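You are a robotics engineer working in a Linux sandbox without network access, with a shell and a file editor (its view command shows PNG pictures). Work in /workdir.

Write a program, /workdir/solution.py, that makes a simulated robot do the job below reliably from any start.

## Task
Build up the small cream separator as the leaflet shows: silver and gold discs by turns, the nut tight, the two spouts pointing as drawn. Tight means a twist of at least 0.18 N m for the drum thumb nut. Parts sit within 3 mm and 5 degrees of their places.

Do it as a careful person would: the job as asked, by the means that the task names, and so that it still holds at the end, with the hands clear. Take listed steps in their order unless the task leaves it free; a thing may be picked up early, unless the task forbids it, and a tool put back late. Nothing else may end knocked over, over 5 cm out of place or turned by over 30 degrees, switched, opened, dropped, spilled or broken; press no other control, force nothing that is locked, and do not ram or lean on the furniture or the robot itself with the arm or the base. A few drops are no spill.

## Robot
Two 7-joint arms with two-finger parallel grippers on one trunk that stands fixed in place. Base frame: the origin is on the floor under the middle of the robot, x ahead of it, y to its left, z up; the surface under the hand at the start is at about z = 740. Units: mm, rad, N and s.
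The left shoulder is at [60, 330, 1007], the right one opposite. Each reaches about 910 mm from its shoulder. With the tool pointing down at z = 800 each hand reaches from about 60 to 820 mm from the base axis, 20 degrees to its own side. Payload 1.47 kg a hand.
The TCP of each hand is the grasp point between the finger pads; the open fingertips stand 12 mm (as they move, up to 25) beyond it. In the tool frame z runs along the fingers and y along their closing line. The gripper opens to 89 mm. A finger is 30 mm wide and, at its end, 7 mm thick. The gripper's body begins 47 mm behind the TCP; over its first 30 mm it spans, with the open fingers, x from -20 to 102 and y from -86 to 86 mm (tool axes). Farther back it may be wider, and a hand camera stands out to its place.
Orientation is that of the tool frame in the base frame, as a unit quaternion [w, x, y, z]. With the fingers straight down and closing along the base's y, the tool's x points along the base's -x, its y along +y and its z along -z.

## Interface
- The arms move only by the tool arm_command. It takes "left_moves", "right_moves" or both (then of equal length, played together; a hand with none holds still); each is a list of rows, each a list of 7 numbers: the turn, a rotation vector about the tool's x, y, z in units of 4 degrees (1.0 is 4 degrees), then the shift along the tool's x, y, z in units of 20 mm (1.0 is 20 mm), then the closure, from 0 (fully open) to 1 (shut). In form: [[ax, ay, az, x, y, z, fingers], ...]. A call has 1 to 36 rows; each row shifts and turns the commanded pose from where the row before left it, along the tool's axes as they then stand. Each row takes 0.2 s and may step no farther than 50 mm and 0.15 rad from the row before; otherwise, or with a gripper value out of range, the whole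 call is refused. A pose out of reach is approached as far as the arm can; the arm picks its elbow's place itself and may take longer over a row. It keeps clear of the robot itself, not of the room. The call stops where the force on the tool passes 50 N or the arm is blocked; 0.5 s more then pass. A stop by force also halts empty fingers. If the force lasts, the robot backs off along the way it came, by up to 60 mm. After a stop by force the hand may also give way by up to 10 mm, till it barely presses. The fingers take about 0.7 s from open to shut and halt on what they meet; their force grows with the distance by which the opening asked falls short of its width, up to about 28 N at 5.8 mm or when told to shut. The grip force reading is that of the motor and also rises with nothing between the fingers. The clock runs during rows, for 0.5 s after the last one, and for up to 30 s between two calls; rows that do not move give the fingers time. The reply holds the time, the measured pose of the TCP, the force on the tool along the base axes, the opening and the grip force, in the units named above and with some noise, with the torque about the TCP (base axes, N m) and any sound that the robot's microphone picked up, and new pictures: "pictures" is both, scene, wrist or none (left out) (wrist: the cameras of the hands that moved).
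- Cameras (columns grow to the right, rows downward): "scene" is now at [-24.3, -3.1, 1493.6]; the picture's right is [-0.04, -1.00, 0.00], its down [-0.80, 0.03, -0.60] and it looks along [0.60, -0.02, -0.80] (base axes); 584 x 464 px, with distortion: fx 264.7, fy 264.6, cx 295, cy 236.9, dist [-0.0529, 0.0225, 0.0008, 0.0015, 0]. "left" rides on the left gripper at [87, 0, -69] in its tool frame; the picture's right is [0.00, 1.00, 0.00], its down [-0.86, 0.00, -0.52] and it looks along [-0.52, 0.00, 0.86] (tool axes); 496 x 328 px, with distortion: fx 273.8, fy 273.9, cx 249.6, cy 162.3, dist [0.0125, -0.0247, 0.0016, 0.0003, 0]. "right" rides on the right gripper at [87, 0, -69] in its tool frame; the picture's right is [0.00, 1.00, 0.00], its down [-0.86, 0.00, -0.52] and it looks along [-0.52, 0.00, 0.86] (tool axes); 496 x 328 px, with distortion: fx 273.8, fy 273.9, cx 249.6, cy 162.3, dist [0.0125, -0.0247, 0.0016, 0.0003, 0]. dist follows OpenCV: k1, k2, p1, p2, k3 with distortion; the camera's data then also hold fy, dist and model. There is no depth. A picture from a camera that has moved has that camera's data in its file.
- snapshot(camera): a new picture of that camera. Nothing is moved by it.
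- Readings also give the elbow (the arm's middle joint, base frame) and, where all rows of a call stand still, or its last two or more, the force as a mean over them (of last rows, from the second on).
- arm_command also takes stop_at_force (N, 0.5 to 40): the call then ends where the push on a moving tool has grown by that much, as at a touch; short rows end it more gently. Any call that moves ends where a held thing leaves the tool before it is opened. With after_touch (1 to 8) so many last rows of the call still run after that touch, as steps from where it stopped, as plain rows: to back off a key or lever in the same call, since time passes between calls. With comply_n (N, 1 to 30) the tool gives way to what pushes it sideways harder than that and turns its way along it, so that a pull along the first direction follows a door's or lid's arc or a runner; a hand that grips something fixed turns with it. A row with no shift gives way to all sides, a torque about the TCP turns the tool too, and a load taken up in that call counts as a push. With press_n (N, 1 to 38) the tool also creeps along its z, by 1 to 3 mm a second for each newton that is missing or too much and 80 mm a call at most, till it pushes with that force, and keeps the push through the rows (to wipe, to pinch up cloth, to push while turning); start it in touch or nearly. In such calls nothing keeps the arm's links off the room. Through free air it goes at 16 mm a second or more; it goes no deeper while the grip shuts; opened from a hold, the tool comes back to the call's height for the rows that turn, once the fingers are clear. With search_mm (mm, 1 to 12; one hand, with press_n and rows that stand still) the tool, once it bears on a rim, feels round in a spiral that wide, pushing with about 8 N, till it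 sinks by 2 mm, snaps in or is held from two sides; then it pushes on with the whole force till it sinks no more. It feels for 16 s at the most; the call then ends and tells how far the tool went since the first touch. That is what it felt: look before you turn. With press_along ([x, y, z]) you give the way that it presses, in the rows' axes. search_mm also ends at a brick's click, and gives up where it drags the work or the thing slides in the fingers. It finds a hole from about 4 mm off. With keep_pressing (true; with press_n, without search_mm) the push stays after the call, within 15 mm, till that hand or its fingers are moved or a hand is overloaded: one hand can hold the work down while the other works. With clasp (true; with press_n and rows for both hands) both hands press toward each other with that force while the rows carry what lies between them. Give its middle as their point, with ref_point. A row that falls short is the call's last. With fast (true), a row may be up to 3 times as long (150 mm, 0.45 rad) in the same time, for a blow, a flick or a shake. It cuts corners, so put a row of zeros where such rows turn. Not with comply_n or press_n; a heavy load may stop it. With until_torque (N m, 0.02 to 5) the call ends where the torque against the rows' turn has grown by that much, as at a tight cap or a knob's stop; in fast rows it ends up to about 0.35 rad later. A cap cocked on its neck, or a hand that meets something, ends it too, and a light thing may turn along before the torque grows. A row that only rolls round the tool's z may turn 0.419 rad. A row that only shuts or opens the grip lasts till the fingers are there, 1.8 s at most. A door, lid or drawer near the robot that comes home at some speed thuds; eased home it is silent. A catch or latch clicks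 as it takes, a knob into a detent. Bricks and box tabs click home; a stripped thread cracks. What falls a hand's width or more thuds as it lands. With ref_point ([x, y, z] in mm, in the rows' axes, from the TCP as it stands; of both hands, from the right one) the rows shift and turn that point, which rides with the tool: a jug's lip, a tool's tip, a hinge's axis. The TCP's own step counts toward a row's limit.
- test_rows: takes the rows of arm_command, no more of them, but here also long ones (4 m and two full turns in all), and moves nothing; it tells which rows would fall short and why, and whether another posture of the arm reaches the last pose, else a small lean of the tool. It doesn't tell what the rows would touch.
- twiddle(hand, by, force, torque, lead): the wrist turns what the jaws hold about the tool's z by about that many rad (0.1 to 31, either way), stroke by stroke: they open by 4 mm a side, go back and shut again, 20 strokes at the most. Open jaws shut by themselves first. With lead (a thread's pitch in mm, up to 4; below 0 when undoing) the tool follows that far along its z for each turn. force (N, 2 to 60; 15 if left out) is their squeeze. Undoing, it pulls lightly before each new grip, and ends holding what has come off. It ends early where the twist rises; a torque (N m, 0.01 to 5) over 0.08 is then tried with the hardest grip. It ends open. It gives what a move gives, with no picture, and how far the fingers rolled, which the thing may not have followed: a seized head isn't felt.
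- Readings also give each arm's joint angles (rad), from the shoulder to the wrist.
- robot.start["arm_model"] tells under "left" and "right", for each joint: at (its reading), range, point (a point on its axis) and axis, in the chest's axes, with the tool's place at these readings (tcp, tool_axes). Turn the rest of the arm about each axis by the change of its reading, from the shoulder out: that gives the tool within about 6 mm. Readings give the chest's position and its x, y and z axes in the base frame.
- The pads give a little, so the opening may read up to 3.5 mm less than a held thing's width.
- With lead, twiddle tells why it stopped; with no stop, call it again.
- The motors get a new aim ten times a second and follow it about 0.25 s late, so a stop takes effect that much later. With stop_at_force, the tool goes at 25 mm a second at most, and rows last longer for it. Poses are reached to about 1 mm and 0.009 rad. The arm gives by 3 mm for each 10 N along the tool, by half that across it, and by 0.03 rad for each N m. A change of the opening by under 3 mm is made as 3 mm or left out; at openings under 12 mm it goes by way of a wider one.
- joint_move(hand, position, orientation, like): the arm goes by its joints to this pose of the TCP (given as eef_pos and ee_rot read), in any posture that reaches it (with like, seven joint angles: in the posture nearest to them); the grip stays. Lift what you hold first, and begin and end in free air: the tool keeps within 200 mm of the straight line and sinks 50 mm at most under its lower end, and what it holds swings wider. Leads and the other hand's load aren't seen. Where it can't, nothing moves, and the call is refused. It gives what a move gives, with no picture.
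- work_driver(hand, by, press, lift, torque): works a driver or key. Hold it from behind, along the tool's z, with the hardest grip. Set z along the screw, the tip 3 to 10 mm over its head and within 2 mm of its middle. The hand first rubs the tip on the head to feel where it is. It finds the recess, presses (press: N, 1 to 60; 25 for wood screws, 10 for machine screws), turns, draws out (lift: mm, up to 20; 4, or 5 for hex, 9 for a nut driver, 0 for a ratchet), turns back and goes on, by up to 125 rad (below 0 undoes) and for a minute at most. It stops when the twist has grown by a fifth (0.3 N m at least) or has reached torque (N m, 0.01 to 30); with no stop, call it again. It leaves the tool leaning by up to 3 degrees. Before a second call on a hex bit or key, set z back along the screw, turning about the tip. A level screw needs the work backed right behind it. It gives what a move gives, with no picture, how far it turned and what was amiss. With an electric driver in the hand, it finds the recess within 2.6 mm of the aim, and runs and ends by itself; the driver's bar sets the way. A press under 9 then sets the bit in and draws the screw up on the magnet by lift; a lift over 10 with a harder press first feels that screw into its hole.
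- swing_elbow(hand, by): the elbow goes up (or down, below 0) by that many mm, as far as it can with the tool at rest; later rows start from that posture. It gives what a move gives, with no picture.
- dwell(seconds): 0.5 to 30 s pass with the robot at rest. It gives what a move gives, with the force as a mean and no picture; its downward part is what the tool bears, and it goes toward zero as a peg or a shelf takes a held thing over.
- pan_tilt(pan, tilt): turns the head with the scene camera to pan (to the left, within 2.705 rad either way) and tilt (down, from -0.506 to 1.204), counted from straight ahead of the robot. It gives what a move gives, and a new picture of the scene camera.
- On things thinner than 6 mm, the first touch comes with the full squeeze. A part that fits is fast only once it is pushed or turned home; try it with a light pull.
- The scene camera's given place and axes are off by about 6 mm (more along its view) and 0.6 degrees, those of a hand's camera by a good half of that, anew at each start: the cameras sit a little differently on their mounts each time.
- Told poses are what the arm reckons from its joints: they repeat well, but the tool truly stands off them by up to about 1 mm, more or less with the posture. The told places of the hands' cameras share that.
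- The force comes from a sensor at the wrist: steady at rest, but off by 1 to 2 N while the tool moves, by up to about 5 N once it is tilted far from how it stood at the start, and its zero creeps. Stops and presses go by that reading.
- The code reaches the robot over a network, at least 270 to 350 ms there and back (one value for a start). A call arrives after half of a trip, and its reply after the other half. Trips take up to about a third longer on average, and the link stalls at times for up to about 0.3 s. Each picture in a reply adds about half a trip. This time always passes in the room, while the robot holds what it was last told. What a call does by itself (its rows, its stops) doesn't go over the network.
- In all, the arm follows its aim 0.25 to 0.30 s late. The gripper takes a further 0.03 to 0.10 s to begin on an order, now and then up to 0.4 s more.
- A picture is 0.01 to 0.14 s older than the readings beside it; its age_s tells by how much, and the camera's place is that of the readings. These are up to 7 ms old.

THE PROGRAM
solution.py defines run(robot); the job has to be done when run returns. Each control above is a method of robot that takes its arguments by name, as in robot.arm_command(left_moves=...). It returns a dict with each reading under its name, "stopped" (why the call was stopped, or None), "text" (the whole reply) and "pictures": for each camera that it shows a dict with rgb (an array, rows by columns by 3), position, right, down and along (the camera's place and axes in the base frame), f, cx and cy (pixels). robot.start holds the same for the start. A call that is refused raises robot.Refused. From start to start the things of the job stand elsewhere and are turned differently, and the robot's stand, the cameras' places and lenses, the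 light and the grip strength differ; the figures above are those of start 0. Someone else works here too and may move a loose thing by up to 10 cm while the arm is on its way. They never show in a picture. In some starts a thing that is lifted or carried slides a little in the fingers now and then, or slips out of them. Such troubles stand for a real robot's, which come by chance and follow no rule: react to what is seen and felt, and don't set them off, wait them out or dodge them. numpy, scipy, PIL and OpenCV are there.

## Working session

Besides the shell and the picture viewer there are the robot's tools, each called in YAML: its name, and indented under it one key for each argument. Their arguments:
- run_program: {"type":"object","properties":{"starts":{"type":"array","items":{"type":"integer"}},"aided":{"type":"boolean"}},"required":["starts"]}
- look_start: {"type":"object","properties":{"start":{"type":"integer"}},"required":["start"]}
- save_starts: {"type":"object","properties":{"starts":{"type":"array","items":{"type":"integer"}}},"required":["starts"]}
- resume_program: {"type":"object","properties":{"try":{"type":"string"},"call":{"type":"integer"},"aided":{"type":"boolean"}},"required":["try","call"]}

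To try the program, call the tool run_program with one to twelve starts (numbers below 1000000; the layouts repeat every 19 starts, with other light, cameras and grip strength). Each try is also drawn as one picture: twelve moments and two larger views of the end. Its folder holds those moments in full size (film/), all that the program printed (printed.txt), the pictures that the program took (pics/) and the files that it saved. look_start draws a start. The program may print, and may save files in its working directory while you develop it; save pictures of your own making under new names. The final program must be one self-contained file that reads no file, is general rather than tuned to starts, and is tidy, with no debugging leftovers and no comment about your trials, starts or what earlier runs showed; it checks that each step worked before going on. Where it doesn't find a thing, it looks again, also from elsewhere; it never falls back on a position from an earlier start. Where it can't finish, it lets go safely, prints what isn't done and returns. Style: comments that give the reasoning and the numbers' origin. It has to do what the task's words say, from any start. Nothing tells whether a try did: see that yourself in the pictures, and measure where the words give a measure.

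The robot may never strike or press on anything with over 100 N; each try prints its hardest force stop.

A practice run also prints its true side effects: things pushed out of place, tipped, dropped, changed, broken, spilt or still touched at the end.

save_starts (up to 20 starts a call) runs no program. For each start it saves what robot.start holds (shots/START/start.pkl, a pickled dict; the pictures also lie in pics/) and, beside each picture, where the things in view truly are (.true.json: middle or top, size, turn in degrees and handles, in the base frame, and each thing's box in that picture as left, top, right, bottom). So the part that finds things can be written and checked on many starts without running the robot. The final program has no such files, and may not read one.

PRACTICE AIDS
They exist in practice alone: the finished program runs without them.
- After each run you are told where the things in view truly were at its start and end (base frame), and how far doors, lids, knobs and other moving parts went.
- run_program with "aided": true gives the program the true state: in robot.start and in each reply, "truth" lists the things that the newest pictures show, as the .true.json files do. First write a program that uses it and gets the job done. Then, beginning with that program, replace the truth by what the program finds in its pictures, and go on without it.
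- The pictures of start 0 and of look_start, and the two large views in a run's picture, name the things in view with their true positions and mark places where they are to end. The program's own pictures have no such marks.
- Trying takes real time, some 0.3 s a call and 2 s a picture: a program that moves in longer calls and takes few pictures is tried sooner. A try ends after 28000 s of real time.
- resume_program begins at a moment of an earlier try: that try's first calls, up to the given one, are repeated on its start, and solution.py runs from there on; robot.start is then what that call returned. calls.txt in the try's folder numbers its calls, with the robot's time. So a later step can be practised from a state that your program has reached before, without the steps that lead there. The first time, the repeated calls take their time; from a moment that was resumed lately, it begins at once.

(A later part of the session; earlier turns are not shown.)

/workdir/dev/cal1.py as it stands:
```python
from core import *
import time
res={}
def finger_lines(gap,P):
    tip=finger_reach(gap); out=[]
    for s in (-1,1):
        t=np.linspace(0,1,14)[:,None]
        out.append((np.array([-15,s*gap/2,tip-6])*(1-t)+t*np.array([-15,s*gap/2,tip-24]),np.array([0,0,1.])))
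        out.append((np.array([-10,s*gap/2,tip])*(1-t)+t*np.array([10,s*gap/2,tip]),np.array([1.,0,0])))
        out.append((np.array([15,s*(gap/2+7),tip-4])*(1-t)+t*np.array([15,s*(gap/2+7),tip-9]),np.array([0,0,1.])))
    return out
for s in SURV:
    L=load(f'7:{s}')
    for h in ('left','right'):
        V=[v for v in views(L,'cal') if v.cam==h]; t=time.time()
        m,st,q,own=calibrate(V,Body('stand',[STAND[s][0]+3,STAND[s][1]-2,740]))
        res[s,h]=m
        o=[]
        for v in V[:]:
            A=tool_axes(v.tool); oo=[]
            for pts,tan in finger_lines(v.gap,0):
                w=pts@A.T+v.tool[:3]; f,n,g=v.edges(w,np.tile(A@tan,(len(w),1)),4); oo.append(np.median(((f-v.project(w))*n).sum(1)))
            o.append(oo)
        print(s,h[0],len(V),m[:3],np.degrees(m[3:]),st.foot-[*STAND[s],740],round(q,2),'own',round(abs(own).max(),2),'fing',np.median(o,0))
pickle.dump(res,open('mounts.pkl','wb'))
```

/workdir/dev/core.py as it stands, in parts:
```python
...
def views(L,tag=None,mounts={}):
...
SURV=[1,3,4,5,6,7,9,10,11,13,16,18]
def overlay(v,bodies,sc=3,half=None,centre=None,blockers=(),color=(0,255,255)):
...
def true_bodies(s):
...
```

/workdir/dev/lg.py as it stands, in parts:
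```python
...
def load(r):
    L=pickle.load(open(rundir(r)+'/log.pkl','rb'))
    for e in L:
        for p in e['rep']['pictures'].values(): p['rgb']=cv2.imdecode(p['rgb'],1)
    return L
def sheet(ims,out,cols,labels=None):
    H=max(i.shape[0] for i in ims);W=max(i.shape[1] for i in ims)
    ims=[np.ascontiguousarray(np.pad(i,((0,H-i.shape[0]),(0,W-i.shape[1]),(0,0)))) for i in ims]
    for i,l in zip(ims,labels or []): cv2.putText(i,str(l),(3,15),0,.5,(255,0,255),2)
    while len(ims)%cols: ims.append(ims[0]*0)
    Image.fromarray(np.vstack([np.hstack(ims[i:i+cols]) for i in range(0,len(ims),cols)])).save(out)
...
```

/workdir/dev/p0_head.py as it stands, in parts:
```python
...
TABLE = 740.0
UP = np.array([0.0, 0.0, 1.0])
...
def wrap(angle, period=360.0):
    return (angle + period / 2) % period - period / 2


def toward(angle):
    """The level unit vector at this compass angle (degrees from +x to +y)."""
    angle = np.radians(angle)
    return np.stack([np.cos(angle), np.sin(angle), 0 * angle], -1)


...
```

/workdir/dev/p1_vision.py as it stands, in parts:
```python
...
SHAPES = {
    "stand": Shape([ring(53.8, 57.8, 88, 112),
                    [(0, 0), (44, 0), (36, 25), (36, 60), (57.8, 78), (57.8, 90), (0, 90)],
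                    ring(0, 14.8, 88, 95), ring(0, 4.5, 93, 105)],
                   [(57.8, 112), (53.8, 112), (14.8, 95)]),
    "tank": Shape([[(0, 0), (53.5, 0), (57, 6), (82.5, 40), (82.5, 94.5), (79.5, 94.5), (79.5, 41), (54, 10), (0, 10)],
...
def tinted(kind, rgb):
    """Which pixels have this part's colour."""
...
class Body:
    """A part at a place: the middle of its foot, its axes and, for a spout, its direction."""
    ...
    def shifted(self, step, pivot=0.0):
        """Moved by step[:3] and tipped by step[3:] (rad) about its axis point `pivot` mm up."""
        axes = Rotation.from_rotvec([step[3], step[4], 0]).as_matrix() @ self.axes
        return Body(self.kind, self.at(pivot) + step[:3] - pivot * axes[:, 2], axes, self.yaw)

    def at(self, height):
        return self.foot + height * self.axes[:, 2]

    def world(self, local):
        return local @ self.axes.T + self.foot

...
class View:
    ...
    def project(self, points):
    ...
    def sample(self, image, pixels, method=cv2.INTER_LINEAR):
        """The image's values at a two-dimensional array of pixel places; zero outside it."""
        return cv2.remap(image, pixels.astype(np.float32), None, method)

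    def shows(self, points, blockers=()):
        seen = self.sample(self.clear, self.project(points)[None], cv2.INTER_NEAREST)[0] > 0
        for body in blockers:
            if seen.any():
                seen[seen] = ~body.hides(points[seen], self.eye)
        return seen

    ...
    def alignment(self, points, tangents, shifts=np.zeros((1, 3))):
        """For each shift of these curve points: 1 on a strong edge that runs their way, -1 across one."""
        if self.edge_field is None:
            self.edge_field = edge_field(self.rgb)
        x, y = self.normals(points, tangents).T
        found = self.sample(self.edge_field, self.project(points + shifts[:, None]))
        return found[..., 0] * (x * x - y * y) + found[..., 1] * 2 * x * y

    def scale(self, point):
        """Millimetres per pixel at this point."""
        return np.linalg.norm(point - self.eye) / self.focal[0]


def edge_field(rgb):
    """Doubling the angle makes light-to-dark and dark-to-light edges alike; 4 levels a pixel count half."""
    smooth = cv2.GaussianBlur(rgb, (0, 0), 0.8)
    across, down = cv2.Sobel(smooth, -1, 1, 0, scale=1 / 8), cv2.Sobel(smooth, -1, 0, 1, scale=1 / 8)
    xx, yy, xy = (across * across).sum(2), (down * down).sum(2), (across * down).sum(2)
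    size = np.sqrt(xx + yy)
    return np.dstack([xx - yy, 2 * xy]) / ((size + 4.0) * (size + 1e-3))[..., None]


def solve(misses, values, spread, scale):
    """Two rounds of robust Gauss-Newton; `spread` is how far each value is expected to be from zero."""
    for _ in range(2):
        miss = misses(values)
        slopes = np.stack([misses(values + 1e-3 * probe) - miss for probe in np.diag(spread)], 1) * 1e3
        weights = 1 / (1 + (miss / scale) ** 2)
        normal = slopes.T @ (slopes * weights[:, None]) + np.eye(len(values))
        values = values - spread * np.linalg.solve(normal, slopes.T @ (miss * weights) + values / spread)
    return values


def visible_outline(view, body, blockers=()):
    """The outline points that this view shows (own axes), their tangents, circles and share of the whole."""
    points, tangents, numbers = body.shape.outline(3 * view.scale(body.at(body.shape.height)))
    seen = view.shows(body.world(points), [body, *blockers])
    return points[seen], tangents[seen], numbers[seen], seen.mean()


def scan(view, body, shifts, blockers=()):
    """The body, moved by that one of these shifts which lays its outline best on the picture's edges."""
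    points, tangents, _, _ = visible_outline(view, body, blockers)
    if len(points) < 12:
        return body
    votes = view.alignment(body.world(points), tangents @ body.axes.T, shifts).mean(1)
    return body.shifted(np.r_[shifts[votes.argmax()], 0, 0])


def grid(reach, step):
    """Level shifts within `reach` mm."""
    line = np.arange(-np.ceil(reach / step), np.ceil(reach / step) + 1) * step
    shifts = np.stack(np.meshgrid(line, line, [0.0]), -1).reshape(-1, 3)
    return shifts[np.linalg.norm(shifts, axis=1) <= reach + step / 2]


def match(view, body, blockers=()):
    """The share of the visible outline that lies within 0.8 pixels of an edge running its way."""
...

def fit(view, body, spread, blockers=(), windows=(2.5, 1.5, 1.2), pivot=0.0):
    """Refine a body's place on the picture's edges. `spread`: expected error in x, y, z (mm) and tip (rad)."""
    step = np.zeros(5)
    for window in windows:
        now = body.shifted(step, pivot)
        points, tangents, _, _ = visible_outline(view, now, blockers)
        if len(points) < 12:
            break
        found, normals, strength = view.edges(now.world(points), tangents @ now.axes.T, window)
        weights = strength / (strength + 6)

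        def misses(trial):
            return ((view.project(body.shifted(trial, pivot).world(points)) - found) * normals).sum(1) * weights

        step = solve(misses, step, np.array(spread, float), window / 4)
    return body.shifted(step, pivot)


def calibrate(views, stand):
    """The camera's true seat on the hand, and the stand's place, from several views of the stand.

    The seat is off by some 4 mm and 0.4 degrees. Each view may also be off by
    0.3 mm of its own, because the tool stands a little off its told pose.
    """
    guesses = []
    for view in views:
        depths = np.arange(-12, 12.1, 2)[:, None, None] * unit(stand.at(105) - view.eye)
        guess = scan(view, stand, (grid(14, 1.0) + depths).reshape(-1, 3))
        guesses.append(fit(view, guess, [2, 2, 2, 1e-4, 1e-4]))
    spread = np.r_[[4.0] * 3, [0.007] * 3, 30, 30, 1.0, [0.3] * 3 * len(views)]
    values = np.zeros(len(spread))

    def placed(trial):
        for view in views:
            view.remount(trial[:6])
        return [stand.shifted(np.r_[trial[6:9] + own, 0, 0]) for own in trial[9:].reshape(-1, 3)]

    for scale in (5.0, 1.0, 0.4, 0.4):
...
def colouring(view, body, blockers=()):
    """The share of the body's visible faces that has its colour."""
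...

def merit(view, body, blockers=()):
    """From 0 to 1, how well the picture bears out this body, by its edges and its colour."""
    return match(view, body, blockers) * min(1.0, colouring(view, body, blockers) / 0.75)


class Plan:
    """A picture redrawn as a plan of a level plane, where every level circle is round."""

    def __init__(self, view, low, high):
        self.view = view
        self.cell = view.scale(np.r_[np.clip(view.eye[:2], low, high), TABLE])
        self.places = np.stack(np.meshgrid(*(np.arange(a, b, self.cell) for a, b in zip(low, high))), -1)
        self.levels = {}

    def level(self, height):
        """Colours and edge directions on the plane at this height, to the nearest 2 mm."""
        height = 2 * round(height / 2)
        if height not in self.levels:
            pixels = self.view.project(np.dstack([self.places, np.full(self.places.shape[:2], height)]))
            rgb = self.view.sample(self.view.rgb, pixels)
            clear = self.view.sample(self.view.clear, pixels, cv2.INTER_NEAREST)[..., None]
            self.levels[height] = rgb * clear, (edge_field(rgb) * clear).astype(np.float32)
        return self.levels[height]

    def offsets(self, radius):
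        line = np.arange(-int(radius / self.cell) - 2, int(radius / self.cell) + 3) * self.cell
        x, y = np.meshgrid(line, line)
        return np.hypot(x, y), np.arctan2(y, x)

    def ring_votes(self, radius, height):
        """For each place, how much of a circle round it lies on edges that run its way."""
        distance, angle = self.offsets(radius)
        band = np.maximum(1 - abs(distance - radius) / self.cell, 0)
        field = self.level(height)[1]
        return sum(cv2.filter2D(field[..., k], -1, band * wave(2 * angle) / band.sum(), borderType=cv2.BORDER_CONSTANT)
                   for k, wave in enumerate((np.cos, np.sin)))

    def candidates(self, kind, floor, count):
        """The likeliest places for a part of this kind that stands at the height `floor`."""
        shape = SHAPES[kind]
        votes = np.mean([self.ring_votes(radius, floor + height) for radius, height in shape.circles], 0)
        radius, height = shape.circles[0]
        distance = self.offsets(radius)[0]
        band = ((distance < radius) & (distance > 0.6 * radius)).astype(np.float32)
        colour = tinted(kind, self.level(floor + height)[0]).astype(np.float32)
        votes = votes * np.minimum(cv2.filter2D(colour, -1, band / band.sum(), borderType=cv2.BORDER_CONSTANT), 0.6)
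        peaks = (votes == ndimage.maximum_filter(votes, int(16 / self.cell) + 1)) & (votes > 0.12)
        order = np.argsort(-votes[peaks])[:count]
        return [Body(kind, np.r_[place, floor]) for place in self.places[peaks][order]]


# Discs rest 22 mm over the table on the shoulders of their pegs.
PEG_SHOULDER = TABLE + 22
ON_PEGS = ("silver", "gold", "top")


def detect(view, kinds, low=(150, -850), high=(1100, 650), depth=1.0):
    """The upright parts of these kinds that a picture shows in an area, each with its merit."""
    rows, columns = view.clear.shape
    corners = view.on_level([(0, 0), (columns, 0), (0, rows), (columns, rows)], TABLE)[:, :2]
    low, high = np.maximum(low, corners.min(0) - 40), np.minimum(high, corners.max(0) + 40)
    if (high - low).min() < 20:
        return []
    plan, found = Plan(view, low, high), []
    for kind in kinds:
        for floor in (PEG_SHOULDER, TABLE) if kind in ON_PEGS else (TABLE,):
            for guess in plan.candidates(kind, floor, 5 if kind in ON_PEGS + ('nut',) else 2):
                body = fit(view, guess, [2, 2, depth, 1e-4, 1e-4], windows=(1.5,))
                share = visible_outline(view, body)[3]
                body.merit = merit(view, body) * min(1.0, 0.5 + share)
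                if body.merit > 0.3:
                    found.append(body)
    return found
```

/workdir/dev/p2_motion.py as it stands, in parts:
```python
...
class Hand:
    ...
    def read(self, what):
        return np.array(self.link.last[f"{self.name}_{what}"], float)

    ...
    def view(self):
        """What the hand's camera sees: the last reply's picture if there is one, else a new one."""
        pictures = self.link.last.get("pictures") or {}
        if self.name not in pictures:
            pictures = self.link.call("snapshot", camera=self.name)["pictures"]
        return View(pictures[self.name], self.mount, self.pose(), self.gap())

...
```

```bash
cd /workdir/dev; python3 - <<'EOF'
s=open('p1_vision.py').read()
a=s.index("class Plan:"); b=s.index("# Discs rest 22")
s=s[:a]+'''class Plan:
    """A picture redrawn as a plan of a level plane, where every level circle is round."""

    def __init__(self, view, low, high):
        self.view = view
        self.cell = max(1.3 * view.scale(np.r_[np.clip(view.eye[:2], low, high), TABLE]), 1.2)
        self.places = np.stack(np.meshgrid(*(np.arange(a, b, self.cell) for a, b in zip(low, high))), -1)
        self.levels, self.rings = {}, {}

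    def level(self, height):
        """Colours and edge directions on the plane at this height, to the nearest 2 mm."""
        height = 2 * round(height / 2)
        if height not in self.levels:
            pixels = self.view.project(np.dstack([self.places, np.full(self.places.shape[:2], height)]))
            rgb = self.view.sample(self.view.rgb, pixels)
            clear = self.view.sample(self.view.clear, pixels, cv2.INTER_NEAREST)[..., None]
            self.levels[height] = rgb * clear, edge_field(rgb, 0.6) * clear
        return self.levels[height]

    def offsets(self, radius):
        line = np.arange(-int(radius / self.cell) - 2, int(radius / self.cell) + 3) * self.cell
        x, y = np.meshgrid(line.astype(np.float32), line.astype(np.float32))
        return np.hypot(x, y), np.arctan2(y, x)

    @staticmethod
    def gather(image, kernel):
        return cv2.filter2D(np.ascontiguousarray(image, np.float32), -1, kernel, borderType=cv2.BORDER_CONSTANT)

    def ring_votes(self, radius, height):
        """For each place, how much of a circle round it lies on edges that run its way."""
        if (radius, height) not in self.rings:
            distance, angle = self.offsets(radius)
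            band = np.maximum(1 - abs(distance - radius) / self.cell, 0)
            field = self.level(height)[1] / band.sum()
            self.rings[radius, height] = (self.gather(field[..., 0], band * np.cos(2 * angle))
                                          + self.gather(field[..., 1], band * np.sin(2 * angle)))
        return self.rings[radius, height]

    def candidates(self, kind, floor, count):
        """The likeliest places for a part of this kind that stands at the height `floor`."""
        shape = SHAPES[kind]
        radius, height = shape.circles[0]
        distance = self.offsets(radius)[0]
        band = ((distance < radius) & (distance > 0.6 * radius)).astype(np.float32)
        colour = self.gather(tinted(kind, self.level(floor + height)[0]), band / band.sum())
        if colour.max() < 0.25:
            return []
        votes = np.mean([self.ring_votes(radius, floor + height) for radius, height in shape.circles], 0)
        votes = votes * np.minimum(colour, 0.6)
        peaks = (votes == ndimage.maximum_filter(votes, int(16 / self.cell) + 1)) & (votes > 0.1)
        order = np.argsort(-votes[peaks])[:count]
        return [Body(kind, np.r_[place, floor]) for place in self.places[peaks][order]]


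'''+s[b:]
s=s.replace("def edge_field(rgb):","def edge_field(rgb, blur=0.8):").replace("cv2.GaussianBlur(rgb, (0, 0), 0.8)","cv2.GaussianBlur(rgb, (0, 0), blur)")
s=s.replace("xx, yy, xy = (across * across).sum(2), (down * down).sum(2), (across * down).sum(2)","xx, yy, xy = (product @ np.ones(3, np.float32) for product in (across * across, down * down, across * down))")
s=s.replace("windows=(1.5,))\n                share","windows=(2.0, 1.3))\n                share")
s+='''

def footprint(body):
    """Upright cylinders (x, y, radius, top) that cover a standing part."""
    foot, shape = body.foot, body.shape
    radii = np.nonzero(shape.solid.any(0))[0][::-1] * shape.CELL
    tops = np.array([np.nonzero(shape.solid[:, int(r / shape.CELL):].any(1))[0][-1] * shape.CELL for r in radii])
    # Steps of up to 4 mm in height stand in for a cone.
    last = np.nonzero(np.diff(np.r_[tops // 4, -1]))[0]
    cylinders = [(*foot[:2], radii[first], foot[2] + tops[end]) for first, end in zip(np.r_[0, last[:-1] + 1], last)]
    if body.kind in TROUGHS and body.yaw is not None:
        cylinders += [(*(foot + out * toward(body.yaw))[:2], 13, foot[2] + 20) for out in range(62, 118, 11)]
    return np.array(cylinders)


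def overlap(one, other):
    """Whether two standing parts would take up the same room."""
    a, b = footprint(one)[:, None], footprint(other)
    return bool((np.linalg.norm(a[..., :2] - b[:, :2], axis=2) < a[..., 2] + b[:, 2] - 6).any())


def trough_direction(view, body, blockers=()):
    """Where a spout's trough points, and how plainly it shows (0 to 1).

    The trough is 22 mm wide, 18 mm high and reaches out to 123 mm. Its colour
    finds it, and its long top edges then give the direction to half a degree.
    """
    def strip(angles, across, height):
        way, side = toward(angles)[:, None, None], toward(angles + 90)[:, None, None]
        local = np.arange(66.0, 119, 4)[:, None] * way + np.array(across)[:, None, None] * side + height * UP
        return (body.foot + local @ Rotation.align_vectors([body.axes[:, 2]], [UP])[0].as_matrix().T).reshape(-1, 3)

    def coloured(points):
        seen = view.shows(points, [body, *blockers])
        return (tinted(body.kind, view.sample(view.rgb, view.project(points)[None]))[0] & seen).reshape(len(angles), -1)

    angles = np.arange(0.0, 360, 2)
    flanks = coloured(strip(angles, (-22, 22), 14)).mean(1)
    shares = coloured(strip(angles, (-9, -3, 3, 9), 14)).mean(1) - 0.5 * flanks
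    rough, plainness = angles[shares.argmax()], shares.max()
    angles = rough + np.arange(-5, 5.1, 0.25)
    points = strip(angles, (-11, 11), 18)
    tangents = np.repeat(toward(angles), len(points) // len(angles), axis=0)
    votes = (view.alignment(points, tangents)[0] * view.shows(points, [body, *blockers])).reshape(len(angles), -1)
    return wrap(angles[ndimage.gaussian_filter1d(votes.mean(1), 3).argmax()]), plainness
'''
s=s.replace('ON_PEGS = ("silver", "gold", "top")','ON_PEGS = ("silver", "gold", "top")\nTROUGHS = {"milk": 135.0, "cream": -135.0}')
open('p1_vision.py','w').write(s)
EOF
cat > det1.py <<'EOF'
from core import *
import time
from multiprocessing import Pool
M=pickle.load(open('mounts.pkl','rb'))
def one(s):
    L=load(f'7:{s}'); B=true_bodies(s); out=[]; t=time.time()
    for v in views(L,'survey',{h:M[s,h] for h in('left','right')}):
        for b in detect(v,list(SHAPES)):
            if b.kind in TROUGHS: b.yaw,b.plain=trough_direction(v,b)
            out.append(b)
    txt=f'{s} t={time.time()-t:.0f} '
    same=lambda a,b:(a.kind==b.kind or (a.kind=='gold' and b.kind=='silver')) and np.linalg.norm((a.foot-b.foot)*[1,1,.4])<6
    for b in B: txt+=f"{b.kind[:2]}{100*max([a.merit for a in out if same(a,b)],default=0):.0f} "
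    txt+=' yaw '+' '.join(f"{a.kind[0]}{wrap(a.yaw-b.yaw):.0f}/{a.plain:.1f}" for b in B for a in out if b.kind in TROUGHS and same(a,b))
    txt+='\n   false: '; seen=set()
    for a in sorted(out,key=lambda a:-a.merit):
        if not any(same(a,b) for b in B) and a.merit>.35:
            nb=min(B,key=lambda b:np.linalg.norm((a.foot-b.foot)[:2])); d=np.linalg.norm((a.foot-nb.foot)[:2]); far=d>nb.shape.radius+a.shape.radius*.5
            if (a.kind,far) in seen or len(seen)>6: continue
            seen.add((a.kind,far)); txt+=f"{a.kind}{100*a.merit:.0f}({nb.kind[:2]+str(int(d)) if not far else 'FAR'}) "
    return txt
with Pool(os.cpu_count()) as p: print('\n'.join(p.map(one,SURV)))
EOF
time python3 det1.py
```

```text
1 t=16 ba95 si98 si99 si94 si99 si98 to100 ho99 mi44 cr100 ch100 fl100 ta89 nu100 st100  yaw m-4/0.6 c-1/1.0 c-1/1.0 c1/1.0 c16/0.1
   false: top91(to1) gold88(si11) nut85(si7) silver81(si4) hood63(si3) cream61(cr6) nut53(FAR) 
3 t=15 ba85 si99 si99 si100 si100 si100 to98 ho100 mi87 cr99 ch100 fl84 ta89 nu100 st98  yaw m0/0.6 m0/1.0 m-2/0.1 c2/1.0 c2/1.0 c75/0.1
   false: gold95(si10) nut94(si14) silver90(si14) top87(to9) hood56(si13) nut54(FAR) milk51(mi8) 
4 t=18 ba90 si99 si100 si100 si100 si100 to100 ho100 mi65 cr100 ch99 fl94 ta59 nu100 st100  yaw m0/1.0 c-1/1.0 c-0/0.9 c-1/1.0
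   false: gold88(si11) silver87(si7) top86(to5) nut81(si11) milk69(mi7) float57(fl10) hood56(si7) 
5 t=15 ba98 si100 si100 si99 si100 si100 to100 ho100 mi64 cr100 ch99 fl100 ta77 nu100 st100  yaw m-0/0.9 m-1/1.0 c0/0.9 c0/1.0 c-0/1.0 c-1/0.7
   false: silver89(si19) top88(to8) gold87(si4) nut76(si6) hood62(si12) silver53(FAR) hood52(FAR) 
6 t=16 ba98 si100 si99 si100 si99 si99 to100 ho99 mi99 cr100 ch100 fl100 ta93 nu100 st100  yaw m0/0.7 m-87/0.2 c0/1.0 c1/1.0 c0/1.0
   false: top90(to2) silver90(si24) gold84(si12) nut79(si4) hood57(ba0) nut53(FAR) base52(ho25) 
7 t=16 ba91 si97 si99 si100 si100 si100 to98 ho100 mi75 cr96 ch99 fl95 ta82 nu100 st99  yaw m-1/0.6 m-2/1.0 m-1/0.9 c-2/1.0 c-0/0.7
   false: silver93(si14) top86(to10) gold83(si9) nut81(si15) hood54(si7) hood52(FAR) cream50(cr15) 
9 t=18 ba74 si90 si93 si95 si89 si98 to77 ho91 mi59 cr53 ch91 fl91 ta46 nu97 st90  yaw m2/1.0 m2/1.0 m5/0.4 c-3/1.0 c2/1.0 c-2/1.0
   false: silver80(si16) nut75(si14) gold70(si13) top67(to8) float63(fl8) silver52(FAR) hood50(si19) 
10 t=16 ba89 si92 si94 si95 si96 si92 to88 ho97 mi0 cr92 ch99 fl85 ta46 nu100 st94  yaw c-0/1.0 c3/1.0 c-1/1.0 c1/1.0
   false: top79(to2) silver77(si9) gold76(si9) nut75(si17) hood50(si21) nut47(FAR) silver47(FAR) 
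11 t=15 ba92 si100 si99 si100 si98 si97 to100 ho100 mi52 cr100 ch96 fl89 ta53 nu100 st96  yaw m73/0.3 m-1/0.9 c0/1.0 c1/1.0
   false: top89(to5) gold87(si9) silver80(si8) nut75(si11) nut56(FAR) base47(si4) silver43(FAR) 
13 t=14 ba90 si97 si99 si95 si100 si96 to100 ho95 mi0 cr100 ch98 fl97 ta88 nu100 st100  yaw c0/1.0 c0/0.9 c1/1.0 c1/1.0
   false: gold83(si8) top82(to3) nut81(si13) silver81(si15) milk61(mi6) nut56(FAR) hood51(si3) 
16 t=15 ba89 si94 si98 si97 si98 si99 to88 ho100 mi99 cr99 ch100 fl100 ta90 nu100 st94  yaw m2/1.0 m-1/1.0 c-1/0.9 c1/1.0 c-2/1.0 c-1/0.8 c0/1.0
   false: nut91(si3) gold84(si12) silver82(si3) top78(to6) hood51(ba9) base51(si4) silver50(FAR) 
18 t=15 ba95 si100 si100 si100 si100 si99 to100 ho100 mi98 cr100 ch99 fl82 ta87 nu100 st100  yaw m0/1.0 m112/0.4 c-2/1.0 c-0/1.0 c0/0.8 c-2/0.3
   false: silver85(si5) gold85(si3) top84(to8) nut82(si6) hood62(si10) hood56(FAR) cream56(cr10) 
real	1m38.722s
user	2m46.823s
sys	0m6.795s
```

```bash
cd /workdir/dev; cat > det2.py <<'EOF'
from core import *
M=pickle.load(open('mounts.pkl','rb'))
ims=[];lab=[]
for s,k in((10,'milk'),(13,'milk'),(1,'milk'),(9,'cream'),(9,'tank'),(10,'tank')):
    L=load(f'7:{s}'); B=[b for b in true_bodies(s) if b.kind==k][0]
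    v=max(views(L,'survey',{h:M[s,h] for h in('left','right')}),key=lambda v:visible_outline(v,B)[3])
    F=[b for b in detect(v,[k]) if np.linalg.norm(b.foot-B.foot)<30]
    f=fit(v,B,[2,2,1,1e-4,1e-4],windows=(2,1.3))
    print(s,k,[(b.foot-B.foot,round(b.merit,2)) for b in F],'from truth',f.foot-B.foot,match(v,f),colouring(v,f),visible_outline(v,B)[3])
    ims.append(overlay(v,F[:1] or [f],4,65,color=(255,0,255)))
sheet(ims,'/workdir/tmp/a.png',3)
EOF
python3 det2.py
```

```text
10 milk [(array([ 1.79, -7.53,  0.02]), 0.43)] from truth [0.65 0.06 0.04] 0.8784342404506047 1.0 0.8177966101694916
13 milk [(array([ 2.79, -6.15, -0.03]), 0.52)] from truth [ 1.44  0.72 -0.04] 1.0 1.0 0.7186147186147186
1 milk [(array([ 0.79, -5.16,  0.  ]), 0.44)] from truth [0.69 0.69 0.2 ] 0.9720287346617132 1.0 0.8776371308016878
9 cream [(array([ 0.76,  0.69, -0.08]), 0.53)] from truth [-0.11 -0.24 -0.09] 0.7659070683956267 1.0 1.0
9 tank [(array([ 1.99, -2.02,  0.55]), 0.46)] from truth [ 1.15 -0.24 -0.04] 0.6861111111111112 1.0 1.0
10 tank [(array([-1.15, -4.12,  0.  ]), 0.31)] from truth [ 0.09 -0.17  0.07] 0.6607253805529668 1.0 1.0
```

View /workdir/tmp/a.png

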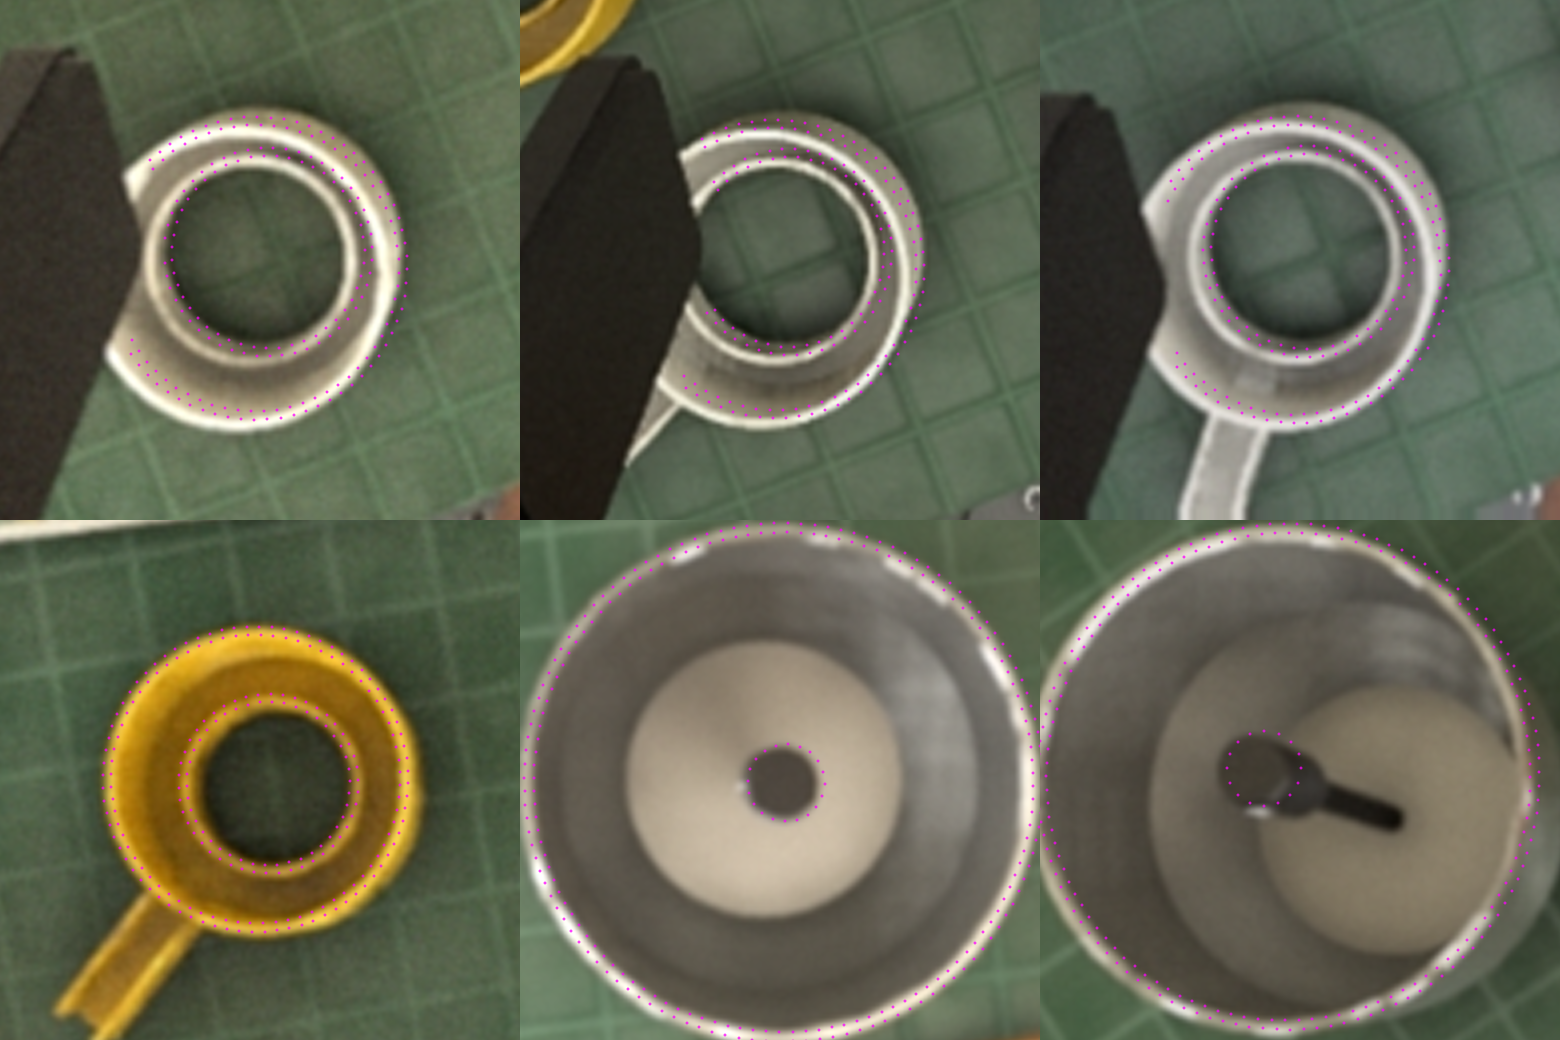

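```bash
cd /workdir/dev; python3 - <<'EOF'
s=open('p1_vision.py').read()
a=s.index("def scan("); b=s.index("def grid(")
s=s[:a]+s[b:]
a=s.index("def calibrate(")
s=s[:a]+'''def locate(view, body, shifts, spread, blockers=(), tries=3, pivot=0.0):
    """Try these shifts of a body, refine the best few that lie well apart, and keep the one that matches best."""
    points, tangents, _, _ = visible_outline(view, body, blockers)
    best = body.shifted(np.zeros(5))
    if len(points) < 12:
        return best
    thinned = slice(None, None, 1 + len(points) // 160)
    votes = view.alignment(body.world(points[thinned]), tangents[thinned] @ body.axes.T, shifts).mean(1)
    for _ in range(tries):
        shift = shifts[votes.argmax()]
        found = fit(view, body.shifted(np.r_[shift, 0, 0]), spread, blockers, pivot=pivot)
        found.merit = match(view, found, blockers)
        best = max(best, found, key=lambda one: one.merit)
        votes[np.linalg.norm(shifts - shift, axis=1) < 2.5] = -1
        if best.merit > 0.85 or votes.max() < 0:
            break
    return best


'''+s[a:]
s=s.replace('''        guess = scan(view, stand, (grid(14, 1.0) + depths).reshape(-1, 3))
        guesses.append(fit(view, guess, [2, 2, 2, 1e-4, 1e-4]))
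''','''        guesses.append(locate(view, stand, (grid(14, 1.2) + depths).reshape(-1, 3), [2, 2, 2, UPRIGHT, UPRIGHT]))
''')
s=s.replace("def solve(","UPRIGHT = 1e-4\n\n\ndef solve(")
s=s.replace('''                body = fit(view, guess, [2, 2, depth, 1e-4, 1e-4], windows=(2.0, 1.3))
                share = visible_outline(view, body)[3]
                body.merit = merit(view, body) * min(1.0, 0.5 + share)
                if body.merit > 0.3:
''','''                wide = guess.shape.radius > 50
                body = locate(view, guess, grid(9 if wide else 2, 1.0), [2, 2, 1, UPRIGHT, UPRIGHT], tries=1 + 2 * wide)
                body.merit *= min(1.0, colouring(view, body) / 0.75) * min(1.0, 0.5 + visible_outline(view, body)[3])
                if body.merit > 0.4:
''').replace(", depth=1.0):","):")
a=s.index("def merit("); b=s.index("class Plan:")
s=s[:a]+s[b:]
s=s.replace("windows=(2.5, 1.5, 1.2)","windows=(2.0, 1.4, 1.2)")
open('p1_vision.py','w').write(s)
EOF
python3 cal1.py | awk '{print}' | cut -c1-110 | head -8; sed -i "s/    txt+=' yaw '.*/    txt+=' yaw '+' '.join(f\"{a.kind[0]}{wrap(a.yaw-b.yaw):.0f}\" for b in B for a in out if b.kind in TROUGHS and same(a,b) and a.plain>.5)/" det1.py; time python3 det1.py
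```

```text
1 l 7 [1.09 1.34 3.94] [-0.1   0.04  0.03] [-0.69  0.09  0.03] 0.95 own 0.2 fing [-1.11  0.53 -0.42 -0.45 -2.4
1 r 7 [ 2.18 -2.76  3.94] [-0.01  0.03 -0.1 ] [ 0.49  0.22 -0.69] 0.96 own 0.21 fing [ 1.38  0.8   2.26 -0.45 
3 l 7 [ 0.1   3.17 -4.28] [-0.06  0.01  0.14] [ 0.91  0.59 -0.12] 0.95 own 0.5 fing [ 1.16  1.58  1.7  -0.29 -
3 r 7 [-1.62  0.22  2.04] [-0.29  0.37  0.34] [ 0.08 -1.5  -1.01] 0.93 own 0.2 fing [-1.29 -0.33 -0.34 -1.51 -
4 l 7 [3.18 1.07 4.55] [0.09 0.02 0.1 ] [-0.66  0.68  0.12] 0.93 own 0.4 fing [-0.28  1.22  0.46 -0.65 -3.16 -
4 r 7 [2.96 3.05 0.62] [-0.77  0.15  0.16] [ 0.69  0.38 -0.64] 0.95 own 0.18 fing [ 1.08  0.49  2.15  0.12  1.
5 l 7 [-0.45  2.63  4.95] [-0.04 -0.17  0.05] [-0.04 -1.74  0.58] 0.97 own 0.45 fing [-1.11 -1.98 -0.57 -2.79 
5 r 7 [2.14 1.51 0.47] [ 0.15  0.04 -0.09] [-1.51  0.39  0.05] 0.98 own 0.68 fing [ 0.4   1.84  1.33  1.2  -0.
1 t=15 ba95 si98 si99 si94 si99 si98 to100 ho99 mi99 cr100 ch99 fl100 ta89 nu100 st100  yaw m-1 m-1 c-1 c-0 c1 c-1
   false: top96(to1) silver86(si4) gold84(si8) nut82(si8) hood61(si3) nut59(FAR) base50(si6) 
3 t=16 ba85 si99 si99 si100 si100 si100 to98 ho100 mi97 cr99 ch100 fl88 ta89 nu100 st98  yaw m-7 m2 m0 c0 c-0 c0
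   false: gold95(si10) nut91(si14) silver90(si6) top88(to8) nut62(FAR) hood56(si10) milk49(mi18) 
4 t=16 ba86 si99 si100 si100 si100 si100 to100 ho100 mi100 cr100 ch99 fl94 ta90 nu100 st100  yaw m0 c-1 c-0 c-1
   false: nut91(si13) gold89(si8) top88(to5) silver85(si7) float60(fl11) nut59(FAR) hood57(si7) 
5 t=17 ba98 si100 si100 si99 si100 si100 to100 ho100 mi98 cr100 ch99 fl100 ta93 nu100 st100  yaw m-0 m0 c0 c0 c-0 c0
   false: top89(to8) silver89(si19) gold88(si8) nut84(si17) hood66(si13) nut53(FAR) hood48(FAR) 
6 t=17 ba98 si100 si99 si100 si99 si99 to100 ho99 mi99 cr100 ch100 fl100 ta90 nu100 st100  yaw m0 c0 c1 c0
   false: nut97(si14) top90(to2) silver87(si24) gold84(si5) hood67(ba0) nut55(FAR) base50(ho14) 
7 t=15 ba91 si97 si99 si100 si100 si100 to98 ho100 mi97 cr99 ch99 fl95 ta82 nu100 st99  yaw m-0 m-0 m-1 c3 c-0 c0
   false: nut91(si8) silver87(si8) top86(to10) gold84(si13) cream57(cr7) hood56(si7) hood51(FAR) 
9 t=16 ba75 si90 si93 si95 si88 si98 to77 ho94 mi87 cr94 ch92 fl94 ta68 nu97 st90  yaw m3 m-0 c-1 c2 c-2
   false: silver81(si16) nut75(si15) gold69(si12) top64(to8) cream63(cr7) float57(fl8) silver53(FAR) 
10 t=16 ba89 si92 si94 si95 si96 si92 to88 ho97 mi93 cr96 ch98 fl85 ta74 nu100 st92  yaw m0 c0 c2 c-2 c-1
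   false: silver78(si17) gold78(si7) top76(to2) nut69(si11) hood50(si20) nut50(FAR) base47(si15) 
11 t=15 ba92 si100 si99 si100 si98 si97 to100 ho100 mi95 cr100 ch96 fl92 ta89 nu100 st95  yaw m1 c0 c1
   false: top89(to5) gold85(si10) silver83(si3) nut75(si11) nut56(FAR) float48(fl11) base45(si5) 
13 t=15 ba90 si97 si97 si95 si99 si96 to100 ho95 mi99 cr100 ch98 fl97 ta89 nu100 st100  yaw m1 m-0 c0 c0 c0 c-1 c1
   false: top86(to2) silver86(si19) nut78(si14) gold76(si15) nut53(FAR) silver53(FAR) hood52(si5) 
16 t=14 ba90 si94 si98 si98 si98 si99 to88 ho100 mi99 cr98 ch100 fl100 ta90 nu100 st94  yaw m2 m0 c-1 c1 c-2 c-0 c0
   false: nut91(si3) gold87(si7) silver81(si4) top77(to6) nut59(FAR) base55(si4) silver52(FAR) 
18 t=16 ba95 si100 si100 si100 si100 si99 to100 ho100 mi98 cr100 ch99 fl78 ta90 nu100 st100  yaw m1 m0 c0 c-0 c0 c0
   false: nut91(si16) gold89(si15) top86(to7) silver86(si8) hood63(si17) nut59(FAR) silver55(FAR) 
real	1m37.106s
user	2m59.729s
sys	0m8.088s
```

```bash
cd /workdir/dev; cat > marks.py <<'EOF'
from core import *
M=pickle.load(open('mounts.pkl','rb'))
ims=[];lab=[];strips=[]
for s in (1,3,4,9,10,13):
    L=load(f'7:{s}'); B=[b for b in true_bodies(s) if b.kind=='base'][0]
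    V=[v for v in views(L,'cal',{h:M[s,h] for h in('left','right')}) if visible_outline(v,B)[3]>.7]
    V.sort(key=lambda v:v.scale(B.foot))
    for v in V[:2]:
        f=locate(v,B,grid(3,1),[2,2,.5,1e-4,1e-4]); im=overlay(v,[],5)
        for k in range(4):
            p=(v.project((f.foot+42*toward(B.yaw+90*k)+4*UP)[None])[0]+.5)*5; cv2.circle(im,tuple(int(x) for x in p),3,(255,0,255),-1)
        c=v.project(f.at(8)[None])[0]*5
        ims.append(cv2.getRectSubPix(im,(480,480),tuple(map(float,c)))); lab.append(s)
sheet(ims[:8],'/workdir/tmp/a.png',4,lab)
EOF
python3 marks.py; cat sheet.py | head -20
```

```text
import pickle,sys,numpy as np,cv2
from PIL import Image
# usage: sheet.py run out sel(comma tags or idx) [scale] [cols] [crop]
sh=pickle.load(open(sys.argv[1]+'/shots.pkl','rb'))
sel=sys.argv[3].split(','); sc=float(sys.argv[4]) if len(sys.argv)>4 else 1.5
cols=int(sys.argv[5]) if len(sys.argv)>5 else 2
crop=[int(v) for v in sys.argv[6].split(',')] if len(sys.argv)>6 else None
ims=[]
for i,s in enumerate(sh):
    if s['tag'] in sel or str(i) in sel or sel==['all']:
        im=s['pic']['rgb']
        if crop: im=im[crop[1]:crop[3],crop[0]:crop[2]]
        if s['cam']!='scene': im=np.rot90(im,2)
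        im=cv2.resize(im,None,fx=sc,fy=sc,interpolation=cv2.INTER_CUBIC)
        cv2.putText(im,f"{i} {s['tag']}",(3,16),0,.55,(255,0,255),2); ims.append(im)
H=max(i.shape[0] for i in ims);W=max(i.shape[1] for i in ims)
ims=[np.pad(i,((0,H-i.shape[0]),(0,W-i.shape[1]),(0,0))) for i in ims]
while len(ims)%cols: ims.append(ims[0]*0)
Image.fromarray(np.vstack([np.hstack(ims[i:i+cols]) for i in range(0,len(ims),cols)])).save(sys.argv[2])
```

View /workdir/tmp/a.png

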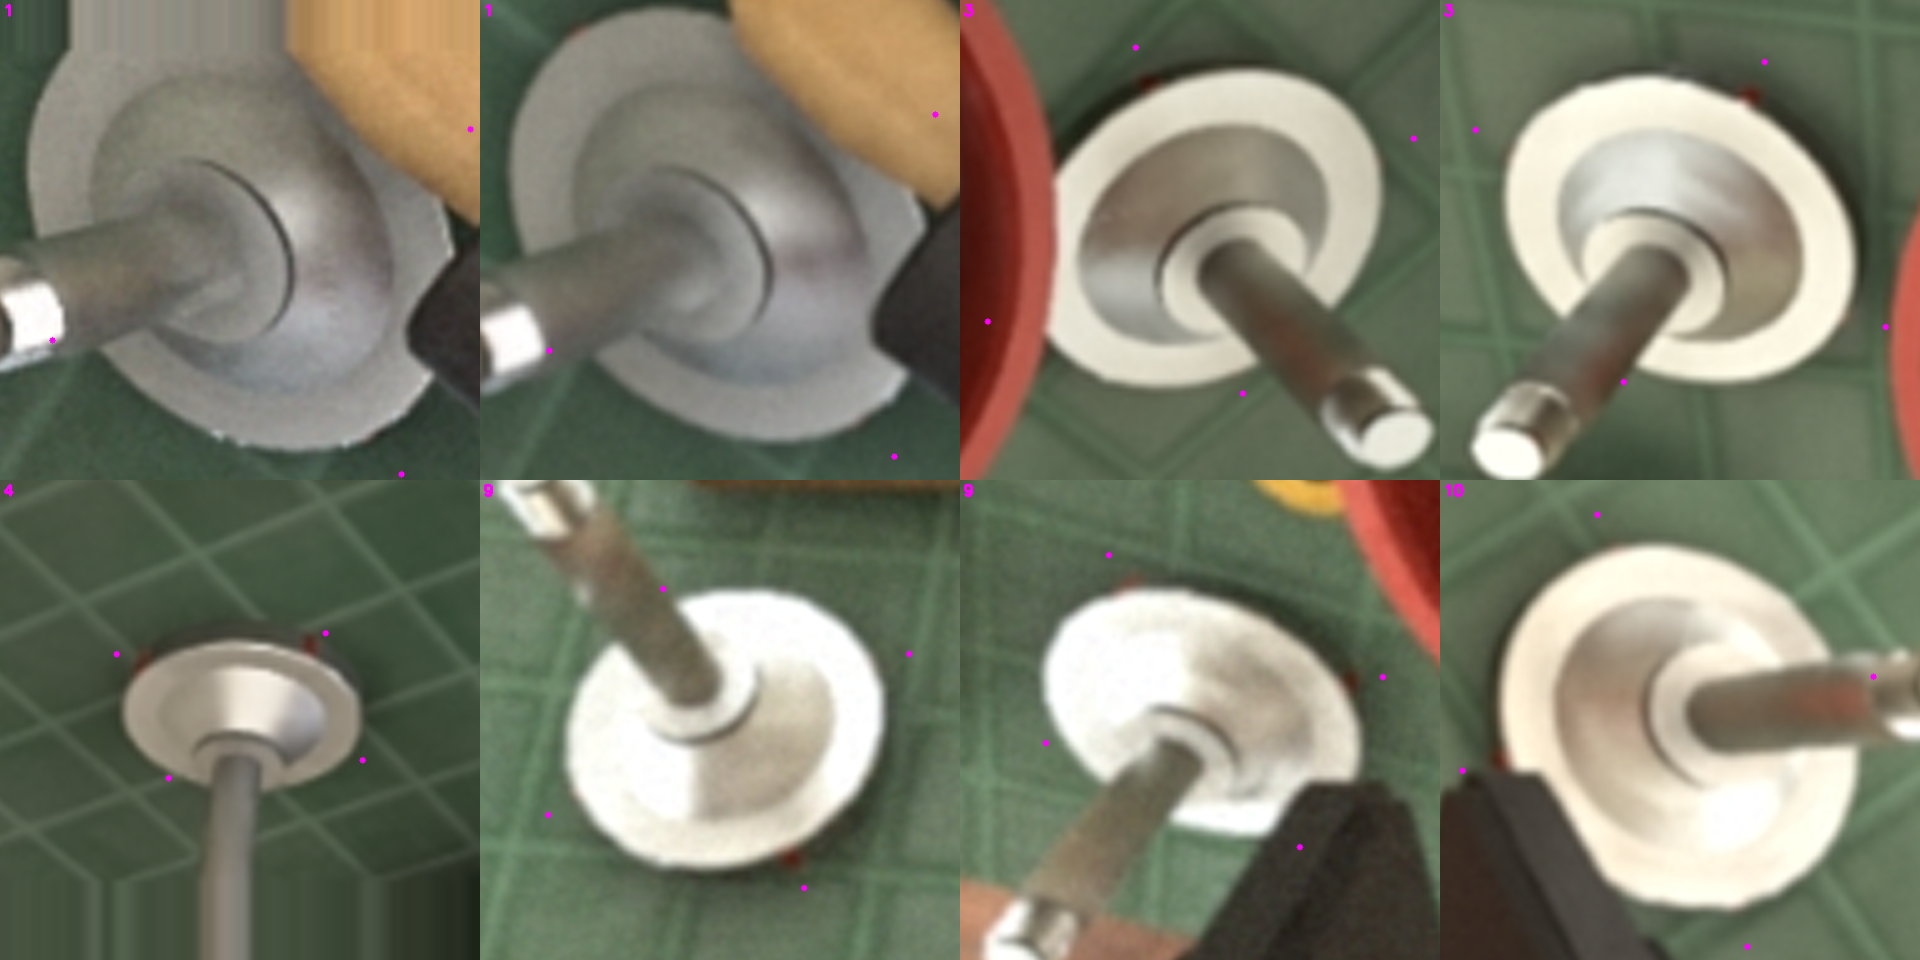

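```bash
cd /workdir/dev; cat > plate.py <<'EOF'
from core import *
M=pickle.load(open('mounts.pkl','rb'))
ims=[]
for s,z in ((4,748),(13,748),(4,806)):
    L=load(f'7:{s}'); B=[b for b in true_bodies(s) if b.kind=='stand'][0]
    V=[v for v in views(L,'survey',{h:M[s,h] for h in('left','right')})]
    V.sort(key=lambda v:-visible_outline(v,B)[3])
    for v in V[:3]:
        g=np.arange(-160,160,.7); P=np.stack(np.meshgrid(g,-g,[0]),-1)[:,:,0]+B.foot+(z-740)*UP
        im=v.sample(v.rgb,v.project(P),cv2.INTER_CUBIC).clip(0,255).astype(np.uint8)
        for t in range(-150,151,50):
            k=int((t+160)/.7); im[k,::6]=255; im[::6,k]=255
        ims.append(im)
sheet(ims,'/workdir/tmp/a.png',3)
EOF
python3 plate.py
```

```text
(no output)
```

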